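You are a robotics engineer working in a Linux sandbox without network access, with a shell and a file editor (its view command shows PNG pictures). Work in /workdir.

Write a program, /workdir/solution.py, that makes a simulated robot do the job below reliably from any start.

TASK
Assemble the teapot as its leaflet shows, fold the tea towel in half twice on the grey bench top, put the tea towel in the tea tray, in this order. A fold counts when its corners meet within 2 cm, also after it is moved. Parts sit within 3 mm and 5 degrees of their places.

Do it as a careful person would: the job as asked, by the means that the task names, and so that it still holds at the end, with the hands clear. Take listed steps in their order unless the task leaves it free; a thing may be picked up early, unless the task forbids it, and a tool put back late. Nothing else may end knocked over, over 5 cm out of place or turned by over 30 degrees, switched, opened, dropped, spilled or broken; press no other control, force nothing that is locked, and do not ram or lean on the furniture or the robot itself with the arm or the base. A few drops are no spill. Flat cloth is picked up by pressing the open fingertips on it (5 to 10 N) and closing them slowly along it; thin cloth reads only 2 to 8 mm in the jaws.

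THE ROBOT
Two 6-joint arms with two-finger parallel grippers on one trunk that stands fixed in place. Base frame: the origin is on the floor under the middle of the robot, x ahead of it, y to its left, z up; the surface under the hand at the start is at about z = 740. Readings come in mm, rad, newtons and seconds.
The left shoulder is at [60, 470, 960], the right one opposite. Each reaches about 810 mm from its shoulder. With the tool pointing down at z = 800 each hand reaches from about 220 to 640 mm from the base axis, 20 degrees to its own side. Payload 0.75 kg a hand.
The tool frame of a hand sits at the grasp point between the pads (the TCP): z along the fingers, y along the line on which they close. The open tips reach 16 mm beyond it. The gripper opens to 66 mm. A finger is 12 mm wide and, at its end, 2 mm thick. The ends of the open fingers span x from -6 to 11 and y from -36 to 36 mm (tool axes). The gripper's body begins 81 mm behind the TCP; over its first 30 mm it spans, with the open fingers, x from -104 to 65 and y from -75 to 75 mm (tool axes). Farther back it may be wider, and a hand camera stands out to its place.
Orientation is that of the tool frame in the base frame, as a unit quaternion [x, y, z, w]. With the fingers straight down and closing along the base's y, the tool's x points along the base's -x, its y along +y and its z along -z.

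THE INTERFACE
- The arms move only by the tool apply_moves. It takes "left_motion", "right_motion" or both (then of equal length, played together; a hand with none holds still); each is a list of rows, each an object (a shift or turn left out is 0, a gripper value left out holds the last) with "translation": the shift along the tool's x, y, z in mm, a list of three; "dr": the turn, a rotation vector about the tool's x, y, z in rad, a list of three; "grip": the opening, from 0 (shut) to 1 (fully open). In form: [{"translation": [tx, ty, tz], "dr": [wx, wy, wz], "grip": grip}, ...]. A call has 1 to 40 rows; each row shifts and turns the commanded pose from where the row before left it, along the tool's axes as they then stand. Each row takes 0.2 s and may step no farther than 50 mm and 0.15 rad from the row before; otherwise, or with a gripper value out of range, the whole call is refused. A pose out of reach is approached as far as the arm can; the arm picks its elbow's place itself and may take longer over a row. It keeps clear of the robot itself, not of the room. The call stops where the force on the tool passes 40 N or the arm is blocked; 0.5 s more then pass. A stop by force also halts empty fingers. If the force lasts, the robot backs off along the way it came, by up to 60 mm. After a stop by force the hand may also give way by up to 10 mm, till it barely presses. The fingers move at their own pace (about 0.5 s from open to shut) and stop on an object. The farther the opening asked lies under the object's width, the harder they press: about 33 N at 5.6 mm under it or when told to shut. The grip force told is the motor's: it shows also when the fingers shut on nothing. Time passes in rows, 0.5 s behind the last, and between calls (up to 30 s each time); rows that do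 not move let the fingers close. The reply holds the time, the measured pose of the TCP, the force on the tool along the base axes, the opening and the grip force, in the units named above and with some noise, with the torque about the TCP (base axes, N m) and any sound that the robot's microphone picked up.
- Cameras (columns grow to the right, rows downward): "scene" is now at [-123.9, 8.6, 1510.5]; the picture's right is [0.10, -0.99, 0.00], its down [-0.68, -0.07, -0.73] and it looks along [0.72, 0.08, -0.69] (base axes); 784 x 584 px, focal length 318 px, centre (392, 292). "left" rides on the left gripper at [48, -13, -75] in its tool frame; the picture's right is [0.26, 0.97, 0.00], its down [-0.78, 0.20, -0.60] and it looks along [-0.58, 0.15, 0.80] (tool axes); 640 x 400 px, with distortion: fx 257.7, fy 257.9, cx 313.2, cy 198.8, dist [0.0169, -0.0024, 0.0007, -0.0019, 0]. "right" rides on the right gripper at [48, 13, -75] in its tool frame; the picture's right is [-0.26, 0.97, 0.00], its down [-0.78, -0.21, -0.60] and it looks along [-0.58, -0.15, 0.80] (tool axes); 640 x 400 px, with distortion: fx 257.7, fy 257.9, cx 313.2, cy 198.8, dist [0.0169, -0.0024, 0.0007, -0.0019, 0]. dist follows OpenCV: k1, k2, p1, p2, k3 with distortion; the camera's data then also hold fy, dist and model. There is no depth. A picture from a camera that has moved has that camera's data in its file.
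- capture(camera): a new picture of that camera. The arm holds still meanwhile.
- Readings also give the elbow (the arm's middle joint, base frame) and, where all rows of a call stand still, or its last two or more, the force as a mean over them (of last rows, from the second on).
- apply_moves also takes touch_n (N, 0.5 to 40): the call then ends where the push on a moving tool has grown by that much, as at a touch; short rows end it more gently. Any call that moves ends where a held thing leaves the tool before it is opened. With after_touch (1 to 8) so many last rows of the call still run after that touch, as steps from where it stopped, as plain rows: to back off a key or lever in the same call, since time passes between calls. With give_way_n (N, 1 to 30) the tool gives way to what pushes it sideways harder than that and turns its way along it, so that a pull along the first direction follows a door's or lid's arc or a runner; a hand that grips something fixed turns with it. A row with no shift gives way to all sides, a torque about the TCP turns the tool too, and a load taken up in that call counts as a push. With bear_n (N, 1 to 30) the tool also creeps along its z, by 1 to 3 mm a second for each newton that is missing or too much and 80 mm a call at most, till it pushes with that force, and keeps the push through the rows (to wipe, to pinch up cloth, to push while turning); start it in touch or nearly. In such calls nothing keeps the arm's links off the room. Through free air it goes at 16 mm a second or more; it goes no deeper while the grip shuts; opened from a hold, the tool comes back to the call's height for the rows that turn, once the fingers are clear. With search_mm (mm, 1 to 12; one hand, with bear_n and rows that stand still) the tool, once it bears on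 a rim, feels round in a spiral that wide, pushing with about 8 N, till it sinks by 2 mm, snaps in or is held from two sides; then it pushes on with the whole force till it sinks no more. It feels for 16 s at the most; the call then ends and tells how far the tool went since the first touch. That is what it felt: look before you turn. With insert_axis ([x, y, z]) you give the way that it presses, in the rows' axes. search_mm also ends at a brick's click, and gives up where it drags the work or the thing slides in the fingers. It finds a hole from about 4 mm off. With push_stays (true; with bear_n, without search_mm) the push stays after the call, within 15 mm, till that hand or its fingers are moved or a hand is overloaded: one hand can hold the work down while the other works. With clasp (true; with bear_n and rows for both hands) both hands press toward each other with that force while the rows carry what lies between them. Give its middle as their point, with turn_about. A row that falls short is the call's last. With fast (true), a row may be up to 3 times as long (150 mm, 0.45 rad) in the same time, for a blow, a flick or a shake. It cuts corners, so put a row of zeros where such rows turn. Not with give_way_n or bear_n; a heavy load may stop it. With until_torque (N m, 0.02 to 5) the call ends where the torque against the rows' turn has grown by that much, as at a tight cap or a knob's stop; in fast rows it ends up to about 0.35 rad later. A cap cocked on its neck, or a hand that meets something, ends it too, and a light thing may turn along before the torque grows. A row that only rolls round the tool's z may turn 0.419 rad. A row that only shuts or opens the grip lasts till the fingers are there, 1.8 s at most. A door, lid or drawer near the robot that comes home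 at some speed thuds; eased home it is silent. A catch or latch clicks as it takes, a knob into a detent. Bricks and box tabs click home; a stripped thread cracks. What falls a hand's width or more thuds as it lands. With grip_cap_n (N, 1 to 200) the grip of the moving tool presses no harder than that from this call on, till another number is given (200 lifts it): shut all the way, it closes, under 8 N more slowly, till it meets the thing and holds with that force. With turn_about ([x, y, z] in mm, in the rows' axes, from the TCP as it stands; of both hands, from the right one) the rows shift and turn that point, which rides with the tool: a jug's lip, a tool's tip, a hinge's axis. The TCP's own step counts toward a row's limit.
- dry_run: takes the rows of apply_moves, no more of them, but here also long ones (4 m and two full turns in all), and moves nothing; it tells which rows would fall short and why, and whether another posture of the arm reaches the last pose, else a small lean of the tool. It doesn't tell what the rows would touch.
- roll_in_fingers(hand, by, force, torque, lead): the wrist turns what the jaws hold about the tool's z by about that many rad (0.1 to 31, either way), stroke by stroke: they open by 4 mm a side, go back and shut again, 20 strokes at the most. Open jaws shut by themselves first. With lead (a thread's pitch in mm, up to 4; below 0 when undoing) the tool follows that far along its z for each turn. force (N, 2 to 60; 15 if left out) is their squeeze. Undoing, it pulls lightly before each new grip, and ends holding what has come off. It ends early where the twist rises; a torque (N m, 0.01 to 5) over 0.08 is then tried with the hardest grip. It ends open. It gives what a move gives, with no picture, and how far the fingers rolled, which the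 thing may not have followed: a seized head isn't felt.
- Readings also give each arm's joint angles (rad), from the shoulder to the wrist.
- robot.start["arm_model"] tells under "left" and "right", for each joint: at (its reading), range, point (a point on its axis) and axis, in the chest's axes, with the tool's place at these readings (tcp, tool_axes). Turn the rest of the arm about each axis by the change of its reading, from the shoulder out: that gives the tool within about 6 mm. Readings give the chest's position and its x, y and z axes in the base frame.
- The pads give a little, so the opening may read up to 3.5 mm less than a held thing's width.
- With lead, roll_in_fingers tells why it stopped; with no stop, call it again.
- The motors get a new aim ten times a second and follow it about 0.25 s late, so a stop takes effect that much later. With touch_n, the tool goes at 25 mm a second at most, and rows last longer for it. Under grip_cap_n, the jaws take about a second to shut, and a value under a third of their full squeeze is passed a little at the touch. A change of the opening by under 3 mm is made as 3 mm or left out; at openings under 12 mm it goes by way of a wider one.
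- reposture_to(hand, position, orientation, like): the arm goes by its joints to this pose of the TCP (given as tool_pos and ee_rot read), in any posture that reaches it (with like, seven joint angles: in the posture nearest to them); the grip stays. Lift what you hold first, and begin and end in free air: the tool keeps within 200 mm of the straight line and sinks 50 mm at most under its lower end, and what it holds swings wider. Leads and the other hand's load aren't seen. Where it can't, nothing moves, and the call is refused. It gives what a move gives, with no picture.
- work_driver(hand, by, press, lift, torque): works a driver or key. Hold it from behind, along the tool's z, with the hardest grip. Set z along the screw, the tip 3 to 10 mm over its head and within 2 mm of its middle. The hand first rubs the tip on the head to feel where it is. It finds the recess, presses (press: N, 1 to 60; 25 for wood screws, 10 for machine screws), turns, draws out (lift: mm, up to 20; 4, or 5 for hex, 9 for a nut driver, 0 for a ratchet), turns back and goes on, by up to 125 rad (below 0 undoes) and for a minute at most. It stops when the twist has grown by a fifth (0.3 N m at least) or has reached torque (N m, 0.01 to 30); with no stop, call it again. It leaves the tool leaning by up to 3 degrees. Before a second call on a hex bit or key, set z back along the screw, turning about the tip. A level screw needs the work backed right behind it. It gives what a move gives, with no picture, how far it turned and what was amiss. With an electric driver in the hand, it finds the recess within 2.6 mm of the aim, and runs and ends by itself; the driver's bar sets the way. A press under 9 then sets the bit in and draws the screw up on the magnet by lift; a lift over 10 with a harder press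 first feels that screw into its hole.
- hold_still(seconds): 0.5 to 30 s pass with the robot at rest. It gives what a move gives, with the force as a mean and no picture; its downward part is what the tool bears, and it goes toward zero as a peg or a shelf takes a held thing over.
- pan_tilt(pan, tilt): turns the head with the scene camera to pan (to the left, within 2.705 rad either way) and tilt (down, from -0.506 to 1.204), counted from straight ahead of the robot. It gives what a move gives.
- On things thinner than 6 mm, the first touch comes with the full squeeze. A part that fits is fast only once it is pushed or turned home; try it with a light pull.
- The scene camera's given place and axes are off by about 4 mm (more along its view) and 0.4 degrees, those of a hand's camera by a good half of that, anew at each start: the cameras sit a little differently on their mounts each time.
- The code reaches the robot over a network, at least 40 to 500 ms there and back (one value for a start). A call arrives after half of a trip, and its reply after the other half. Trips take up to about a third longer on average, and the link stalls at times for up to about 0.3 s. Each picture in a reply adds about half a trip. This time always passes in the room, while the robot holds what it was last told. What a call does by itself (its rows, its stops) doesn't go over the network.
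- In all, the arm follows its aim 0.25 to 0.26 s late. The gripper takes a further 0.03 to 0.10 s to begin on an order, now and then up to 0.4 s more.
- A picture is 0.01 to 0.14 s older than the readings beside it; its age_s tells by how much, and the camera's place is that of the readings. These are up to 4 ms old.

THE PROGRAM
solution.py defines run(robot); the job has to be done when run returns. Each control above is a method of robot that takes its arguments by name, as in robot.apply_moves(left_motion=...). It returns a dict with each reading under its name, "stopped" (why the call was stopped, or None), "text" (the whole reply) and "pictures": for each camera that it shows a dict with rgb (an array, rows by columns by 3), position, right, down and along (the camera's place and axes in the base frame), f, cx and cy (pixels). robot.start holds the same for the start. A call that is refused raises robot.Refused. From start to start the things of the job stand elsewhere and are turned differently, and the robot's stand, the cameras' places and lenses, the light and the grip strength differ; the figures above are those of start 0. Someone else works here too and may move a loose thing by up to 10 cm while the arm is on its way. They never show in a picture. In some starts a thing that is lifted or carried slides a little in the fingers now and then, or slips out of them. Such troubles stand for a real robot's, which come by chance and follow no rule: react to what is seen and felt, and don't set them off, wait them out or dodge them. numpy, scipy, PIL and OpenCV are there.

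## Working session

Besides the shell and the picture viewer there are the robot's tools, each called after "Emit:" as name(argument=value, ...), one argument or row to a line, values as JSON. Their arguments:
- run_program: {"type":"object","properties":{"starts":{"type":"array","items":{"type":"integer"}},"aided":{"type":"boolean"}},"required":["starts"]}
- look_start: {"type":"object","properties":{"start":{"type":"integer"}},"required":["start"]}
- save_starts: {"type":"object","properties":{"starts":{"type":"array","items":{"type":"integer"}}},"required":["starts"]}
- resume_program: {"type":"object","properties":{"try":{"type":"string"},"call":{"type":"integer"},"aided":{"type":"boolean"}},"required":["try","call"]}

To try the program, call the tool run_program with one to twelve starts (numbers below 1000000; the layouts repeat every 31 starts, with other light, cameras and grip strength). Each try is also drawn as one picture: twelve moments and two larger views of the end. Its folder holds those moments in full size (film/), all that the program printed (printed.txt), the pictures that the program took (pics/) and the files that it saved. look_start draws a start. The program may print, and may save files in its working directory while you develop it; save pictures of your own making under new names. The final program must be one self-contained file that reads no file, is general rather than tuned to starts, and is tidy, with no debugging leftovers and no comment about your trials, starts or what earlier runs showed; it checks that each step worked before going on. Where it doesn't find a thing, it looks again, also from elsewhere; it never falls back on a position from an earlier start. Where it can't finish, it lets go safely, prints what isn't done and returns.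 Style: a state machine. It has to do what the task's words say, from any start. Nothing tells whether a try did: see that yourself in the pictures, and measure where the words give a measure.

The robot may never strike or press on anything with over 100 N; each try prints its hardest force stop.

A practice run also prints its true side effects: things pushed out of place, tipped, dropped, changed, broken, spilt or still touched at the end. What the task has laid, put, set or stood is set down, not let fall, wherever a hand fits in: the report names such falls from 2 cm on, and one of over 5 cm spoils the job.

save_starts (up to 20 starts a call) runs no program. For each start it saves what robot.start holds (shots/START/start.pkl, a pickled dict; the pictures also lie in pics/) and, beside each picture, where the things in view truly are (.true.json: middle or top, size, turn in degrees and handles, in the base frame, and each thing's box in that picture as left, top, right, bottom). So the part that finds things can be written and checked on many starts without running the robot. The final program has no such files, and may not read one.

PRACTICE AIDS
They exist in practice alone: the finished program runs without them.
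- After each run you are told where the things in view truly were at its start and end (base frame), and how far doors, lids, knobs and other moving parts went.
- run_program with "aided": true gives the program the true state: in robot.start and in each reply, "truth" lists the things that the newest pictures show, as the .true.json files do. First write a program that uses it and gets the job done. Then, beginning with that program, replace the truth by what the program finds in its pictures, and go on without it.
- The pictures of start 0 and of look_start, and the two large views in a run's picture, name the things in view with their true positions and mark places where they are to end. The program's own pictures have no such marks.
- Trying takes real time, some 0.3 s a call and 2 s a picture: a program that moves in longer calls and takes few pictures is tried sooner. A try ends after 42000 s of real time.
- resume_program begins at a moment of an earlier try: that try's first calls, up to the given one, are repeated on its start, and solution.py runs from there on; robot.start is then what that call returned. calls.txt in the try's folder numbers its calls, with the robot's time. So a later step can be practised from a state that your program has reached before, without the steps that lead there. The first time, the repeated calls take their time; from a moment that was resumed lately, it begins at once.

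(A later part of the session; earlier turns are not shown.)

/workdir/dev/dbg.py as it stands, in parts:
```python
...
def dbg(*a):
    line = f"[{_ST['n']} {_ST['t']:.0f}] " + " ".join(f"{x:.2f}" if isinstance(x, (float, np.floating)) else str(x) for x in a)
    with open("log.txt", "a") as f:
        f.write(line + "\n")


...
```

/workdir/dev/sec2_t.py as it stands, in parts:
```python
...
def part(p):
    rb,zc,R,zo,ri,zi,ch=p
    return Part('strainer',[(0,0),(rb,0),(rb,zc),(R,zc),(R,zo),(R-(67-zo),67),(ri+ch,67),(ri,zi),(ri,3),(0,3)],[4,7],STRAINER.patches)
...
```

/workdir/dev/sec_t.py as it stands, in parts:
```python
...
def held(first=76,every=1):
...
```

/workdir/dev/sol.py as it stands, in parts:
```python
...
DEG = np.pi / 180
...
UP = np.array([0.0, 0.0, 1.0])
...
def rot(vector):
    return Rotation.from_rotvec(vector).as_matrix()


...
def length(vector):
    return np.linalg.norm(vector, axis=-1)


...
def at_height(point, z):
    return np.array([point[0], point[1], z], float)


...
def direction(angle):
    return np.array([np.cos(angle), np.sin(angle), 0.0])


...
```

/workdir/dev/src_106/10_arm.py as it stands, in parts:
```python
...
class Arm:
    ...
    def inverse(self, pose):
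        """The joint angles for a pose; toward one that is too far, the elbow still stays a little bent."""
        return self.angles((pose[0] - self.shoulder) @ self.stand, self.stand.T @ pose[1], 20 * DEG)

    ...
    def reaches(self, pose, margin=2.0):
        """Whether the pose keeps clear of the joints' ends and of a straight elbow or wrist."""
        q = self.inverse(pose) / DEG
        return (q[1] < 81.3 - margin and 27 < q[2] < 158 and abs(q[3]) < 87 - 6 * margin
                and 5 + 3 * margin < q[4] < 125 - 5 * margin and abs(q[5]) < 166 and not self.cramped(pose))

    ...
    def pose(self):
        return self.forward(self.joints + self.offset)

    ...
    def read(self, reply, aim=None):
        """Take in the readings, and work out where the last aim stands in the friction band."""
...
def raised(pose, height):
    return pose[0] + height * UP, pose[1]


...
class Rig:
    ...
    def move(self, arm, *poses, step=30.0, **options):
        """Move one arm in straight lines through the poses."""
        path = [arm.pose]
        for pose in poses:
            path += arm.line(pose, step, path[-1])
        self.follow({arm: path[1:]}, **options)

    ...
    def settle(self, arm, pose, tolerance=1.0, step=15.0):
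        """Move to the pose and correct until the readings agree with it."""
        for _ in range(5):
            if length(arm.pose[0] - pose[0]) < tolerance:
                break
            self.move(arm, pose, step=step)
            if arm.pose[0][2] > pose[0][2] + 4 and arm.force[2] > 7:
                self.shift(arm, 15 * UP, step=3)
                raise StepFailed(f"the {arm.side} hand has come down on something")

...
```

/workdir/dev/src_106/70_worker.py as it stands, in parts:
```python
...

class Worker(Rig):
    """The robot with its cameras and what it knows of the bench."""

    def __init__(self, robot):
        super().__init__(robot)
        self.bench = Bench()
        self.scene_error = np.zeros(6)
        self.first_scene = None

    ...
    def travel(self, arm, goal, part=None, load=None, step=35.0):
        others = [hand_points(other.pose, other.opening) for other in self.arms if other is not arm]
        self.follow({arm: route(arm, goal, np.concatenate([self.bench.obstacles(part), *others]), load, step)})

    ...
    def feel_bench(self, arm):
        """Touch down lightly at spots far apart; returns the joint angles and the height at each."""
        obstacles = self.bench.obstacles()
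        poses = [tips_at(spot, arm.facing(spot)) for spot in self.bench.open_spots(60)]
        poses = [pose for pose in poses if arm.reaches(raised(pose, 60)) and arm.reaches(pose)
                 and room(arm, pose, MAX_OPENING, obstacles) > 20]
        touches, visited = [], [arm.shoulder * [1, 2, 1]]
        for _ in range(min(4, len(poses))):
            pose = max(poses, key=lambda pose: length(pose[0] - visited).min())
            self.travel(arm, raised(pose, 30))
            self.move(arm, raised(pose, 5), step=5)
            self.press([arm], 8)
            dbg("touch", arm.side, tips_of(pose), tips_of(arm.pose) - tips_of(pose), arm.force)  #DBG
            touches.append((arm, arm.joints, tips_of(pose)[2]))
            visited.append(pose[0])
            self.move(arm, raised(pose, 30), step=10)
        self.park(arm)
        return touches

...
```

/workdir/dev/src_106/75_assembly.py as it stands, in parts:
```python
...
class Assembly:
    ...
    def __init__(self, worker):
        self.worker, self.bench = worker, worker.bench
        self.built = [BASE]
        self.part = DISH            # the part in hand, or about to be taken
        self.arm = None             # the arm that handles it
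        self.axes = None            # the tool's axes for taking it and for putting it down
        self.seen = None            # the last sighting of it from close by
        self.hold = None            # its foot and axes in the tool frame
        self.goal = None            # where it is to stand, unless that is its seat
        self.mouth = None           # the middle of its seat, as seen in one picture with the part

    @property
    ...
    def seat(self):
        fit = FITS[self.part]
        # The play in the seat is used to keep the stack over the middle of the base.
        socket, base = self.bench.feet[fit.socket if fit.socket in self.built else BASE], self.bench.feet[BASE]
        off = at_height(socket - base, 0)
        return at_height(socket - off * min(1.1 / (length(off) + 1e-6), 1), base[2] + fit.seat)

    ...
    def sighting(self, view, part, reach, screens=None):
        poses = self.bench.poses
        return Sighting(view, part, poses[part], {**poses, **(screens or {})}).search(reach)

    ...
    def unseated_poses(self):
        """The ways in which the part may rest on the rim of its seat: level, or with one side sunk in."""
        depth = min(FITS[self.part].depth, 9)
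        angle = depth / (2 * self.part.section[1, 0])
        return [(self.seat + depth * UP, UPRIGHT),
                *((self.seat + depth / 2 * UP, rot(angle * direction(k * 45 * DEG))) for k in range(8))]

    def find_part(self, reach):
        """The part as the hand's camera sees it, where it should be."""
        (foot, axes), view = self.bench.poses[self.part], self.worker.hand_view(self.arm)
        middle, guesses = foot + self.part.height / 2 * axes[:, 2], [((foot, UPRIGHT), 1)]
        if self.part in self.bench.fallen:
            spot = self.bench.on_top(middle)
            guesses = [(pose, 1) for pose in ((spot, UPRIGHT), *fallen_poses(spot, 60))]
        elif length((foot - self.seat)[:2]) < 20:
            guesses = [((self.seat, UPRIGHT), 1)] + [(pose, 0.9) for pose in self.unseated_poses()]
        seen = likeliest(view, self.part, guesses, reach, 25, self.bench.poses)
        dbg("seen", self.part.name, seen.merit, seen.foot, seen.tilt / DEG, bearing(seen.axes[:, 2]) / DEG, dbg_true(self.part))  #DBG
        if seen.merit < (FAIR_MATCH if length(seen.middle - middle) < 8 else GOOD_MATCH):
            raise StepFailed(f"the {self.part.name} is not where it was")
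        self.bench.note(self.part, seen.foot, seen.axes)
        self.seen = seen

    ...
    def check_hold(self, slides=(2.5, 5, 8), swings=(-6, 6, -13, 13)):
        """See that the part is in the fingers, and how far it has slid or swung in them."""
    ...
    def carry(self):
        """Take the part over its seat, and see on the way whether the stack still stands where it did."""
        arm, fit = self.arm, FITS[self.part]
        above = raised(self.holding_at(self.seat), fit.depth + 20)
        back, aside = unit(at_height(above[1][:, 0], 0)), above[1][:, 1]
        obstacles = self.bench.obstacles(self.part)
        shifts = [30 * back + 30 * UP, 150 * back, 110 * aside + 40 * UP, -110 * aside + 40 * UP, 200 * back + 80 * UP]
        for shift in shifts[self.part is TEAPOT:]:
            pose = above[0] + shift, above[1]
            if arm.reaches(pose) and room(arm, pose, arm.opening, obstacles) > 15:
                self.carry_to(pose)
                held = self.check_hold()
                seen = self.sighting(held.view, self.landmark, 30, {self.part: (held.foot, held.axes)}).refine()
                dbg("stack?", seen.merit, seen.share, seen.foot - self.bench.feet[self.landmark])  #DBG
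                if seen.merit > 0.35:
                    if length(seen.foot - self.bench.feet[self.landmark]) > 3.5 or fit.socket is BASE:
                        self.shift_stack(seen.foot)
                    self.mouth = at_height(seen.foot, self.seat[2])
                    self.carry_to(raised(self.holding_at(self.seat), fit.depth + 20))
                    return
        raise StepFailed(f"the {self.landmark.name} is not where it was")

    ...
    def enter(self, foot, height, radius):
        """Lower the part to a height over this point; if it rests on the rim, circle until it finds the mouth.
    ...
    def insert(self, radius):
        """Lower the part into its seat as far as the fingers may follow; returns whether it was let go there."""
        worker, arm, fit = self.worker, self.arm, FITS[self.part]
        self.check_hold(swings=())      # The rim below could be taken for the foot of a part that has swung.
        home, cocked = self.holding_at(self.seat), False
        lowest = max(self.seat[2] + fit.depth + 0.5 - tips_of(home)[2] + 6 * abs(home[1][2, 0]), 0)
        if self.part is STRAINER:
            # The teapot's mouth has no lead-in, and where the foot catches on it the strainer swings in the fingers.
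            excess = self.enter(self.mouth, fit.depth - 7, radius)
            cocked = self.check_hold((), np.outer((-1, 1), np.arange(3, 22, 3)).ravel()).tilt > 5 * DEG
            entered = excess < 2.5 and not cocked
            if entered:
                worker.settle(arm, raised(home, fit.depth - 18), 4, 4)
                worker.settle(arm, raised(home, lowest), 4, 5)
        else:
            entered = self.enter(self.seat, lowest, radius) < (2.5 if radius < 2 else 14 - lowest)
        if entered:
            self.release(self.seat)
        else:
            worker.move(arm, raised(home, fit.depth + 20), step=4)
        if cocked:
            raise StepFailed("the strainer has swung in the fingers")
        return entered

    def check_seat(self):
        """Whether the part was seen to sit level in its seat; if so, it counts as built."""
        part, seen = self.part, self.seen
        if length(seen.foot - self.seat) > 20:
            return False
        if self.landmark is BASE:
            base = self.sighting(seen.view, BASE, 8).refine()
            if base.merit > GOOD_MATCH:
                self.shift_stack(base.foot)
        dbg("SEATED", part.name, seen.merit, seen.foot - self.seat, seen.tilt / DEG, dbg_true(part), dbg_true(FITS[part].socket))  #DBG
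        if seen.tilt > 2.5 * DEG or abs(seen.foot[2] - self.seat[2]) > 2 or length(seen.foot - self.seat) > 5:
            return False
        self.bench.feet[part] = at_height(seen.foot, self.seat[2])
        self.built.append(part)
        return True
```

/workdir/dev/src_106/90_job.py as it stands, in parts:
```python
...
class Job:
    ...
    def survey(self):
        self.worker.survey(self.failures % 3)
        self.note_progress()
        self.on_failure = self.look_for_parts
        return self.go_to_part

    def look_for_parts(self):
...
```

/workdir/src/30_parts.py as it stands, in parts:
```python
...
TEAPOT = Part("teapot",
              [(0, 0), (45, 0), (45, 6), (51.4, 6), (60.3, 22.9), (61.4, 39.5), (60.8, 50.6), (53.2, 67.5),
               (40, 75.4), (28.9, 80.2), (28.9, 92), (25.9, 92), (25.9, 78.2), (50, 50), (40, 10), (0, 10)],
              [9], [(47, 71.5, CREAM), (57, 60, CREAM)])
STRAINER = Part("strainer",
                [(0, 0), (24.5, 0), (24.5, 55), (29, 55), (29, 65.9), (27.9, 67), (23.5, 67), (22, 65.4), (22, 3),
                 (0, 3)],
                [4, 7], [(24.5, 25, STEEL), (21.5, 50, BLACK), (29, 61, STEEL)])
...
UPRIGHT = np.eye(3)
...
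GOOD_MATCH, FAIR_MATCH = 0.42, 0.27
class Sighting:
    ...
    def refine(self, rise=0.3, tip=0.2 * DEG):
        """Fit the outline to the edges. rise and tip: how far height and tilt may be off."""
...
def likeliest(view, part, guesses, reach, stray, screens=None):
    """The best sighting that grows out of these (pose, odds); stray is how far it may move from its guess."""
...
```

View /tmp/m.png

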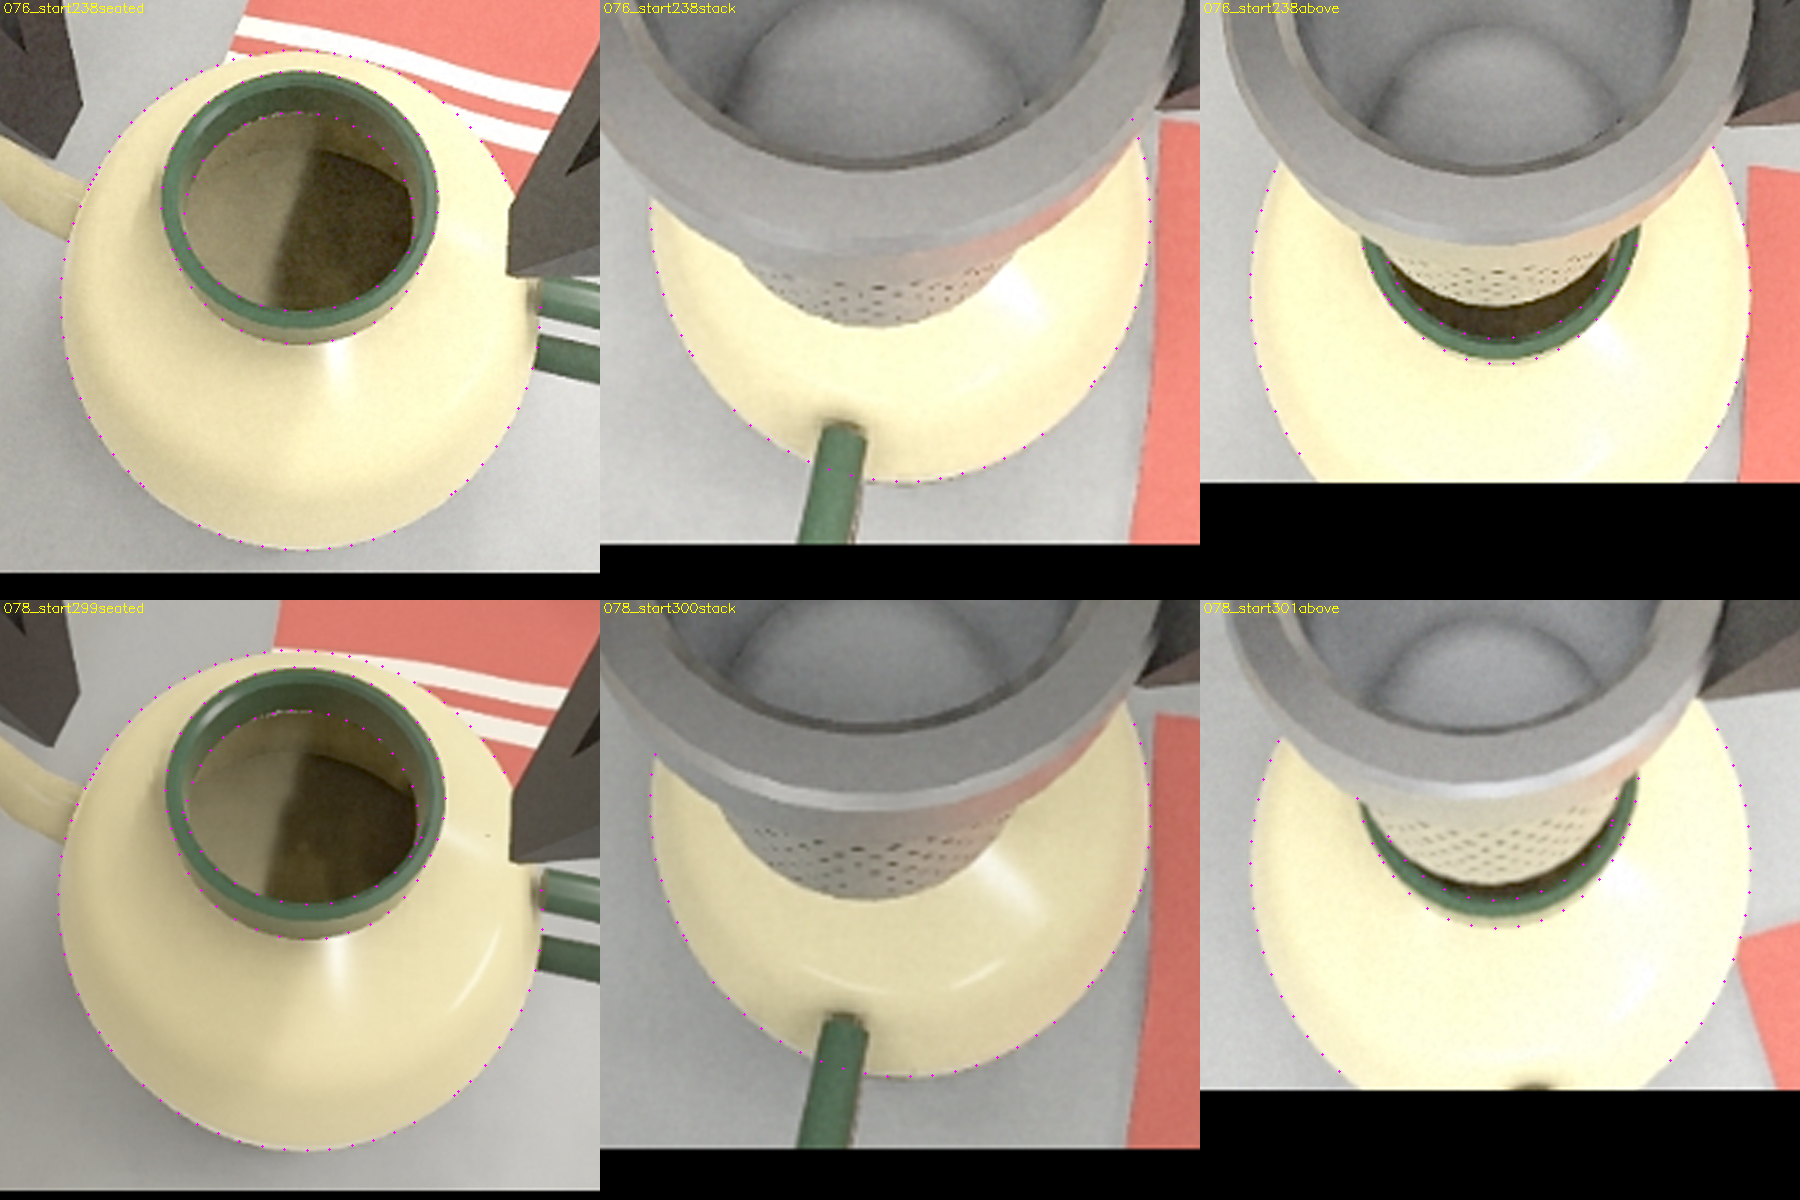

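```bash
cd /workdir && sed -n 90,140p dev/dbg.py && python - <<'E'
def sub(f,*pairs):
    s=open(f).read()
    for a,b in pairs:
        assert s.count(a)==1,a
        s=s.replace(a,b)
    open(f,'w').write(s)
sub('src/75_assembly.py',
("        self.mouth = None           # the middle of its seat, as seen in one picture with the part\n",""),
("                    self.mouth = at_height(seen.foot, self.seat[2])\n",""),
("        self.check_hold(swings=())      # The rim below could be taken for the foot of a part that has swung.\n",
 "        held = self.check_hold(swings=())   # The rim below could be taken for the foot of a part that has swung.\n"),
("            excess = self.enter(self.mouth, fit.depth - 7, radius)\n",
 """            teapot = self.sighting(held.view, TEAPOT, 8, {STRAINER: (held.foot, held.axes)}).refine()
            dbg("mouth", teapot.merit, teapot.foot - self.seat)  #DBG
            mouth = at_height(teapot.foot, self.seat[2]) if teapot.merit > GOOD_MATCH else self.seat
            excess = self.enter(mouth, fit.depth - 7, radius)
"""),
("""    def find_part(self, reach):
""","""    def wedged_poses(self):
        \"\"\"The ways in which the strainer may stick aslant in the teapot's mouth.\"\"\"
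        return [(self.seat + 46 * UP - 4 * direction(angle), rot(20 * DEG * direction(angle + 90 * DEG)))
                for angle in np.arange(0, 360, 15) * DEG]

    def find_part(self, reach):
"""),
("""        middle, guesses = foot + self.part.height / 2 * axes[:, 2], [((foot, UPRIGHT), 1)]
""","""        middle, guesses = foot + self.part.height / 2 * axes[:, 2], [((foot, UPRIGHT), 1)]
        on_stack = length((foot - self.seat)[:2]) < 20
"""),
("""        elif length((foot - self.seat)[:2]) < 20:
            guesses = [((self.seat, UPRIGHT), 1)] + [(pose, 0.9) for pose in self.unseated_poses()]
        seen = likeliest(view, self.part, guesses, reach, 25, self.bench.poses)
""","""        elif on_stack:
            guesses = [((self.seat, UPRIGHT), 1)] + [(pose, 0.9) for pose in self.unseated_poses()]
        seen = likeliest(view, self.part, guesses, reach, 25, self.bench.poses)
        if on_stack and self.part is STRAINER and seen.merit < 0.5:
            guesses = [(pose, 1) for pose in self.wedged_poses()]
            wedged = likeliest(view, STRAINER, guesses, reach, 25, self.bench.poses).refine(5, 5 * DEG)
            seen = max(seen, wedged, key=lambda each: each.merit)
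"""),
("""        if seen.merit < (FAIR_MATCH if length(seen.middle - middle) < 8 else GOOD_MATCH):
""","""        if seen.merit < (FAIR_MATCH if length(seen.middle - middle) < 8 and not on_stack else GOOD_MATCH):
"""))
sub('src/70_worker.py',
("""            self.travel(arm, raised(pose, 30))
            self.move(arm, raised(pose, 5), step=5)
""","""            self.travel(arm, raised(pose, OVER_ALL))
            self.move(arm, raised(pose, 5), step=5)
"""),
("""            self.move(arm, raised(pose, 30), step=10)
""","""            self.move(arm, raised(pose, 30), raised(pose, OVER_ALL), step=10)
"""),
("arm.reaches(raised(pose, 60)) and","arm.reaches(raised(pose, OVER_ALL)) and"),
("class Worker(Rig):","OVER_ALL = TEAPOT.height + 30   # At this height the fingers clear every loose part, wherever it has been put.\n\n\nclass Worker(Rig):"))
sub('src/90_job.py',("""        self.on_failure = self.look_for_parts
        return self.go_to_part
""","""        self.on_failure = self.look_for_parts
        return self.look_for_parts
"""))
sub('src/10_arm.py',("""            self.move(arm, pose, step=step)
            if arm.pose""","""            self.move(arm, pose, step=step)
            dbg("      settle", _, tolerance, arm.pose[0] - pose[0], 1000 * (arm.joints + arm.offset - arm.inverse(pose)), arm.slack, arm.trend)  #DBG
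            if arm.pose"""))
E
grep -n STATE runs/107_start1053/log.txt | sed -n 22,34p
```

```text
def dbg_run(robot):
    j = Job(Spy(robot))
    if robot.start["t"] > 5:
        s = dbg_restore(j.worker); j.assembly.built = PARTS[:s.get("built", 7)]; j.to_do = s.get("to_do", j.to_do[1:])
        j.towel, j.goal = [s.get(k) and Cloth(*s[k]) for k in ("towel", "goal")]
        j.on_failure = j.let_go_of_towel if len(j.assembly.built) == 7 else j.look_for_parts
        j.survey = getattr(j, globals().get("BEGIN") or s.get("state", "look_at_towel"))
    if globals().get("END"):
        r = j.reached
        def reached(n):
            r(n)
            if n <= END: raise KeyboardInterrupt
        j.reached = reached
    try:
        j.run()
    except KeyboardInterrupt:
        pass


def dbg_corner(merit, best, cloth, along, across):
    t = truth("towel"); k = best.corner(along, across); near = ""
    if t:
        c = np.array(t["own_corners"]); near = ((c - k) @ rot_z(best.angle))[length(c - k) < 45].round(1).tolist()
    dbg("corner", along, across, merit, k, "moved", (k - cloth.corner(along, across))[:2], (best.angle - cloth.angle) / DEG, "true-seen", near)


def dbg_snap(w, cams, name):
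    from PIL import Image
    for cam in cams.split():
        im = w.picture(cam)["rgb"]
        Image.fromarray(im if cam == "scene" else im[::-1, ::-1]).save(f"s{_ST['n']:03d}_{cam}_{name}.png")
    dbg(name, dbg_true("towel"), [(tips_of(a.pose), a.opening) for a in w.arms if a.pose[0][2] < 1020])


def dbg_variant(n):
    import os, re
    m = re.search(r"start(\d+)", os.getcwd())
    k = int(m[1]) if m else int.from_bytes(os.urandom(1))
    if m: dbg("VARIANT", k % n, os.getcwd())
    return k % n
103:[235 450] STATE next_part
104:[235 450] STATE go_to_part
108:[238 455] STATE pick_part
111:[247 468] STATE seat_part
118:[261 491] STATE check_part
122:[262 491] STATE next_part
123:[262 491] STATE go_to_part
127:[265 496] STATE pick_part
130:[276 513] STATE seat_part
140:[295 549] STATE check_part
144:[296 549] STATE next_part
145:[296 549] STATE go_to_part
150:[300 560] STATE look_for_parts
```

```bash
cd /workdir && cat > dev/ed.py <<'E'
def sub(f,*pairs):
    s=open('/workdir/src/'+f).read()
    for a,b in pairs:
        assert s.count(a)==1,a
        s=s.replace(a,b)
    open('/workdir/src/'+f,'w').write(s)
E
cd dev && python - <<'E'
from ed import sub
sub('75_assembly.py',(" < 8 and not on_stack else"," < 8 else"),
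("""        if length(seen.foot - self.seat) > 20:
            return False
        if self.landmark""","""        if seen.merit < GOOD_MATCH or length(seen.foot - self.seat) > 20:
            return False
        if self.landmark"""))
E
cd .. && sh dev/mk.sh "
END=3
BEGIN='wedge'
def wedge(self):
    a=self.assembly;a.part,a.arm=STRAINER,self.worker.left;a.bench.note(STRAINER,a.seat,UPRIGHT);self.worker.first_scene=None
    return self.check_part
Job.wedge=wedge
" runs/107_start1053/state262.pkl
```

```text
(no output)
```

Emit:
resume_program(
  try="106_start1053",
  call=276,
  aided=true,
)

```text
start 1053: the program ran to its end; ended at 681 s after 83 calls; force stops 0; side effects: none; picture: runs/113_start1053/film.png
truly, at the start (base frame, mm): teapot warmer base middle [454.0, 319.0, 746.0], turned -95.0 degrees; candle dish middle [654.0, -127.0, 746.0], turned -89.0 degrees; tealight middle [581.0, -126.0, 748.0], turned -35.0 degrees; warmer ring middle [670.0, 485.0, 762.0], turned -165.0 degrees; enamel teapot middle [272.0, 334.0, 786.0], turned -100.0 degrees; tea strainer middle [598.0, 353.0, 773.0], turned -72.0 degrees; teapot lid middle [711.0, -458.0, 756.0], turned -179.0 degrees; tea towel middle [360.0, 8.0, 741.0], its own corners [[218.0, -201.0, 741.0], [499.0, -194.0, 741.0], [496.0, 208.0, 741.0], [214.0, 201.0, 744.0]], 100% lying open; grey bench top top [550.0, 0.0, 740.0], turned -90.0 degrees; tray top [389.0, -402.0, 746.0], turned -87.0 degrees; tea tray middle [389.0, -402.0, 749.0], turned -87.0 degrees
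truly, at the end (base frame, mm): teapot warmer base middle [454.0, 319.0, 746.0], turned -95.0 degrees; warmer ring middle [453.0, 319.0, 768.0], turned 143.0 degrees; enamel teapot middle [454.0, 320.0, 831.0], turned 174.0 degrees; tea strainer middle [455.0, 320.0, 855.0], turned 29.0 degrees; teapot lid middle [454.0, 321.0, 897.0], turned -80.0 degrees; tea towel middle [361.0, 6.0, 741.0], its own corners [[220.0, -203.0, 741.0], [501.0, -194.0, 741.0], [495.0, 206.0, 741.0], [214.0, 198.0, 743.0]], 100% lying open; grey bench top top [550.0, 0.0, 740.0], turned -90.0 degrees; tray top [389.0, -402.0, 746.0], turned -87.0 degrees; teapot leaflet middle [769.0, 193.0, 873.0], turned -90.0 degrees; tea tray middle [389.0, -402.0, 749.0], turned -87.0 degrees
```

```bash
cd /workdir && cut -c1-230 runs/113_start1053/log.txt | head -80
```

```text
[0 529] STATE wedge
[0 529] STATE check_part
[1 529] likeliest [13, 8, 10, 8, 6, 8, 11, 11, 9, 10]
[1 529] likeliest [9, 11, 8, 8, 7, 7, 6, 5, 5, 5, 5, 5, 5, 5, 5, 4, 5, 5, 7, 7, 9, 13, 19, 21]
[1 529] seen strainer 0.59 [448.1 321.8 868.6] 19.53 -18.56 TRUE [460.0, 318.0, 900.0] z [856.0, 944.0] tilt 17 yaw 30.0
[1 529] STATE go_to_part
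[1 529] plan strainer left None [(-21, 0), (-21, 0)]
[4 535] likeliest [14, 7, 8, 4, 4, 10, 8, 13, 9, 11]
[4 535] likeliest [13, 10, 8, 8, 5, 5, 6, 4, 6, 4, 4, 4, 4, 4, 4, 5, 6, 5, 6, 7, 11, 13, 24, 25]
[4 535] seen strainer 0.61 [448.1 322.3 867.9] 19.71 -18.80 TRUE [460.0, 318.0, 900.0] z [856.0, 944.0] tilt 17 yaw 30.0
[4 535] STATE pick_part
[7 544]       settle 0 1.50 [ 0.6  1.  -1. ] [ 3.   3.3 -1.6 -0.5  1.1  2. ] [-0.4  0.7  1.  -0.8 -1.   0. ] [ 1.  1.  1. -1. -1.  1.]
[8 545]       settle 1 1.50 [ 0.9  1.3 -2.4] [ 3.4  2.8  4.2  0.5 -8.1  1.7] [-1.  -1.   0.2 -0.   1.  -1. ] [-1.  -1.   1.   0.2 -1.  -1. ]
[9 546]       settle 2 1.50 [-0.6 -0.6 -1.4] [-2.4  3.8 -0.6  1.5  2.3 -2.1] [ 0.1 -1.  -0.9 -1.   0.1  0. ] [-1. -1. -1. -1.  1. -1.]
[10 548]       settle 3 1.50 [-0.8 -0.5 -1. ] [-2.4  2.7 -0.3  1.4  3.1 -2. ] [ 1.  -1.   0.3 -1.  -1.   1. ] [ 1.  -1.   0.2 -1.  -1.   1. ]
[11 550]       settle 0 1.20 [-0.7 -1.6  2.7] [-2.2 -5.6 -1.  -4.4  2.6 -0.1] [ 1.  1.  1.  1. -1.  1.] [ 1.  1.  1. -1. -1.  1.]
[12 551]       settle 1 1.20 [-0.  -0.6 -0.6] [-0.1  0.2  1.9 -2.7 -3.8  1. ] [1.  1.  0.7 1.  0.5 0.5] [ 1.  1.  1.  1. -1.  1.]
[15 557] likeliest [8, 11, 4, 6, 4, 14, 3, 3, 3, 2, 11, 4, 3, 5, 3, 7, 3, 5, 4, 3]
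[15 557] hold strainer 57.00 0.51 [448.2 323.3 933.6] 19.65 [0.  0.2 2.5] TRUE [460.0, 318.0, 968.0] z [925.0, 1012.0] tilt 16 yaw 30.0
[15 557] STATE seat_part
[17 560] likeliest [18, 4, 3, 5, 2, 8, 4, 3, 3, 2, 4, 5, 4, 2, 3, 4, 5, 2, 2, 4]
[17 560] hold strainer 57.00 0.43 [426.5 331.6 928.1] 0.45 [ 0.  -0.3  0. ] TRUE [427.0, 331.0, 965.0] z [930.0, 1001.0] tilt 3 yaw 29.0
[17 560] stack? 0.84 0.53 [-2.7  0.1 -0. ]
[19 562] likeliest [16, 7, 6, 4]
[19 562] hold strainer 57.00 0.39 [452.9 321.9 896.1] 0.71 [0.1 0.1 0. ] TRUE [454.0, 321.0, 933.0] z [898.0, 969.0] tilt 3 yaw 29.0
[19 562] mouth 0.76 [ -1.5   0.4 -37. ]
[20 564]       settle 0 1.00 [ 2.5 -0.4  0.3] [ 1.2  6.6 -9.   0.4  1.2  2. ] [ 0.1  0.4  1.  -0.3 -1.  -0.4] [ 0.6  1.   1.  -0.1 -1.   0.6]
[21 566]       settle 1 1.00 [-0.7 -0.9 -2.2] [-2.2  2.2  5.  -1.  -6.7  1. ] [ 0.  -1.   0.1 -0.5  1.  -1. ] [-1. -1.  1. -1. -1. -1.]
[22 567]       settle 2 1.00 [-1.4 -0.3 -1.5] [-2.3 -0.3  5.   1.1 -1.8 -0.1] [ 1.  -1.  -1.   0.5  1.  -0.9] [ 1. -1. -1.  1.  1. -1.]
[23 568]       settle 3 1.00 [ 0.3 -1.1  1.4] [-3.5 -0.2 -4.5  3.5  3.8 -6.3] [ 1.  -0.3 -0.2 -1.  -0.5  1. ] [ 1.  -0.3 -1.  -1.   1.  -0.7]
[24 570]       settle 4 1.00 [ 0.5 -1.2  1.4] [-2.8 -0.6 -3.3  1.7  0.7 -6.7] [ 1.   0.2  1.  -1.  -1.   1. ] [ 1.   0.1  1.  -1.  -1.   1. ]
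[25 572] lowered [ 0.1 -0.1 -0.4] 48 [-2.2 -0.5  4.3]
[26 572] likeliest [17, 6, 3, 4, 5, 5, 6, 5, 9, 4, 4, 4, 3, 3, 3]
[26 572] hold strainer 57.00 0.44 [454.4 320.7 869.6] 0.20 [-0.5 -0.1  0.1] TRUE [454.0, 321.0, 907.0] z [872.0, 943.0] tilt 3 yaw 29.0
[27 574]       settle 0 4 [-0.   0.7 -1.1] [ 2.4  4.  -2.5 -2.6  5.   4.3] [-0.5  0.6  1.   1.  -1.  -1. ] [ 0.6  1.   1.   1.  -1.  -1. ]
[28 577]       settle 0 4 [-0.1  0.3  0.4] [ 2.5 -2.4  2.7 -6.3 -3.2 14.1] [-1.   1.   0.5  1.   0.2 -1. ] [-1.  1.  1.  1. -1. -1.]
[32 583] STATE check_part
[33 583] likeliest [54, 6, 8, 10, 9, 9, 9, 16, 12, 13]
[33 583] seen strainer 0.71 [454.5 321.1 822. ] 0.04 -169.18 TRUE [454.0, 321.0, 855.0] z [822.0, 889.0] tilt 0 yaw 29.0
[33 583] SEATED strainer 0.71 [-0.7  0.2  0. ] 0.04 TRUE [454.0, 321.0, 855.0] z [822.0, 889.0] tilt 0 yaw 29.0 TRUE [454.0, 320.0, 831.0] z [785.0, 877.0] tilt 0 yaw 174.0
[33 583] STATE next_part
[33 583] STATE go_to_part
[33 583] plan lid right [290.   -0.2 741. ] [(1, 25), (63, 25)]
[37 594] likeliest [56]
[37 594] seen lid 0.87 [ 712.5 -456.1  740.2] 0.08 168.08 TRUE [711.0, -458.0, 756.0] z [740.0, 772.0] tilt 0 yaw -179.0
[37 594] STATE pick_part
[40 600]       settle 0 1.50 [ 1.7 -0.2  4.2] [-1.6 -3.5 -5.5  5.8  2.   0.8] [ 1.   1.   1.  -1.  -1.   0.6] [ 1.  1.  1. -1. -1.  1.]
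[41 602]       settle 1 1.50 [0.8 1.  0.6] [  3.6  -3.3   7.   -9.7 -12.1   1.9] [-0.6  1.  -0.3  1.   1.  -1. ] [ 1.  1.  1. -1. -1. -1.]
[42 604]       settle 0 1.20 [-1.8  2.1 -1.4] [ 3.8 -0.6  3.8 -2.9  4.2  5.1] [-1.  1. -1.  1. -1. -1.] [-1.  1. -1.  1. -1. -1.]
[43 605]       settle 1 1.20 [-1.3  1.1 -1.6] [ 1.3  0.7  2.9  2.1  1.7 -4.1] [-1.  1. -1.  0. -1.  1.] [-1.  1. -1.  1. -1. -1.]
[44 606]       settle 2 1.20 [1.2 0.1 0.6] [-0.6  2.5 -6.4  3.1  0.8  1.6] [-0.7 -0.5  0.2 -1.  -1.   0.2] [-1.  -0.4 -1.  -1.  -1.   1. ]
[45 608]       settle 3 1.20 [ 0.4 -0.8 -0.2] [-0.1  1.9 -3.  -5.   0.7 -3.8] [ 0.5 -1.   1.   1.  -1.   0.8] [ 0.4 -1.   1.  -1.  -1.  -1. ]
[48 612] likeliest [59, 18, 26, 10, 9, 8, 3, 12, 5, 6, 5, 3, 4, 2, 5, 4, 3, 3, 2, 2]
[48 612] hold lid 16.70 0.78 [ 709.7 -457.   751. ] 0.89 [ 0.6  0.1 -0.6] TRUE [710.0, -459.0, 767.0] z [750.0, 783.0] tilt 1 yaw -179.0
[48 612] STATE hand_over
[50 620] likeliest [67, 22, 16, 11, 7, 23, 4, 14, 5, 8, 6, 3, 5, 2, 4, 3, 2, 2, 2, 3]
[50 620] hold lid 16.70 0.79 [293.6   1.  757.8] 0.33 [ 0.3 -0.   0. ] TRUE [295.0, 1.0, 773.0] z [757.0, 789.0] tilt 0 yaw -124.0
[55 630] STATE go_to_part
[55 630] plan lid left None [(-65, 0), (-21, 0)]
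[59 642] likeliest [70]
[59 642] seen lid 0.92 [295.4   1.4 741.1] 0.04 -125.98 TRUE [294.0, 1.0, 757.0] z [741.0, 773.0] tilt 0 yaw -124.0
[59 642] STATE pick_part
[62 647]       settle 0 1.50 [-0.5  1.4 -0.3] [-0.6 -0.7  2.3  2.5  4.  -4.2] [ 1.   1.  -0.8 -0.4 -1.   1. ] [ 1.   1.  -0.4  0.8 -1.   1. ]
[63 648]       settle 1 1.50 [ 0.7 -0.7 -0.4] [-0.3 -0.3  2.2  3.  -7.9 -0.1] [ 1.  1. -1. -1.  1.  1.] [ 1.  1. -1. -1. -1.  1.]
[64 650]       settle 0 1.20 [-1.6  1.7  0.1] [ 1.5 -3.3  6.4 -8.5  3.  10.6] [ 0.3  1.  -0.2  1.  -1.  -1. ] [ 1.   1.   1.  -1.  -1.   0.9]
[65 652]       settle 1 1.20 [ 1.  -0.6 -0.1] [ 1.2  2.7 -5.2  0.3  1.6 -5.9] [-1.   0.8 -0.1  0.8 -1.   1. ] [-1.  1. -1.  1. -1. -1.]
[68 656] likeliest [59, 19, 21, 8, 8, 19, 8, 14, 4, 11, 6, 4, 7, 6, 12, 5, 4, 4, 6, 7]
[68 656] hold lid 16.70 0.77 [295.7   3.6 751.5] 0.63 [-0.1  0.1 -0.2] TRUE [294.0, 3.0, 767.0] z [750.0, 783.0] tilt 1 yaw -124.0
[68 656] STATE seat_part
[70 662] likeliest [29, 12, 11, 5, 4, 20, 6, 8, 4, 8, 6, 5, 6, 3, 10, 4, 2, 3, 3, 4]
[70 662] hold lid 16.70 0.58 [427.3 331.3 940.6] 0.26 [ 0.2 -0.1  0. ] TRUE [428.0, 331.0, 955.0] z [939.0, 971.0] tilt 0 yaw -80.0
[70 662] stack? 0.80 0.97 [-1.6 -0.6  0. ]
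[72 665] likeliest [53, 22, 5, 3]
[72 665] hold lid 16.70 0.76 [455.1 323.1 909.4] 0.36 [-0.1  0.1 -0. ] TRUE [455.0, 323.0, 925.0] z [908.0, 941.0] tilt 0 yaw -80.0
[73 667]       settle 0 1.00 [1.9 0.4 0.6] [ 1.1  2.6 -5.8  3.1  0.5 -1.3] [-1.   0.8  1.  -1.  -1.  -0.4] [-1.  1.  1. -1. -1. -1.]
[74 668]       settle 1 1.00 [ 1.4 -1.   0.7] [ 0.6  1.8 -5.1 -3.6 -0.7  4.8] [-1.  -1.   1.   0.7 -0.7 -1. ] [-1. -1.  1. -1. -1.  1.]
[75 670]       settle 2 1.00 [-1.6  0.1 -1.8] [ 0.7  2.4  3.1 -3.9  2.6  4.9] [-1.  -1.   0.4  1.  -0.4 -1. ] [-1.  -1.   1.   1.   0.6 -1. ]
[76 671]       settle 3 1.00 [-1.5  0.2 -0.3] [ 0.4 -1.6  3.4 -3.   2.4  2.3] [-1.  -0.9 -1.   1.  -1.  -1. ] [-1. -1. -1.  1. -1. -1.]
[77 672]       settle 4 1.00 [-0.1 -0.1 -0.7] [-1.7  0.2  2.2  2.9 -3.1 -4.3] [-0.2  1.  -1.  -0.4  0.2  1. ] [-1.  1. -1.  1. -1. -1.]
[78 674] lowered [-0.9  0.1  1.1] 0 [ 0.1 -0.1  4. ]
```

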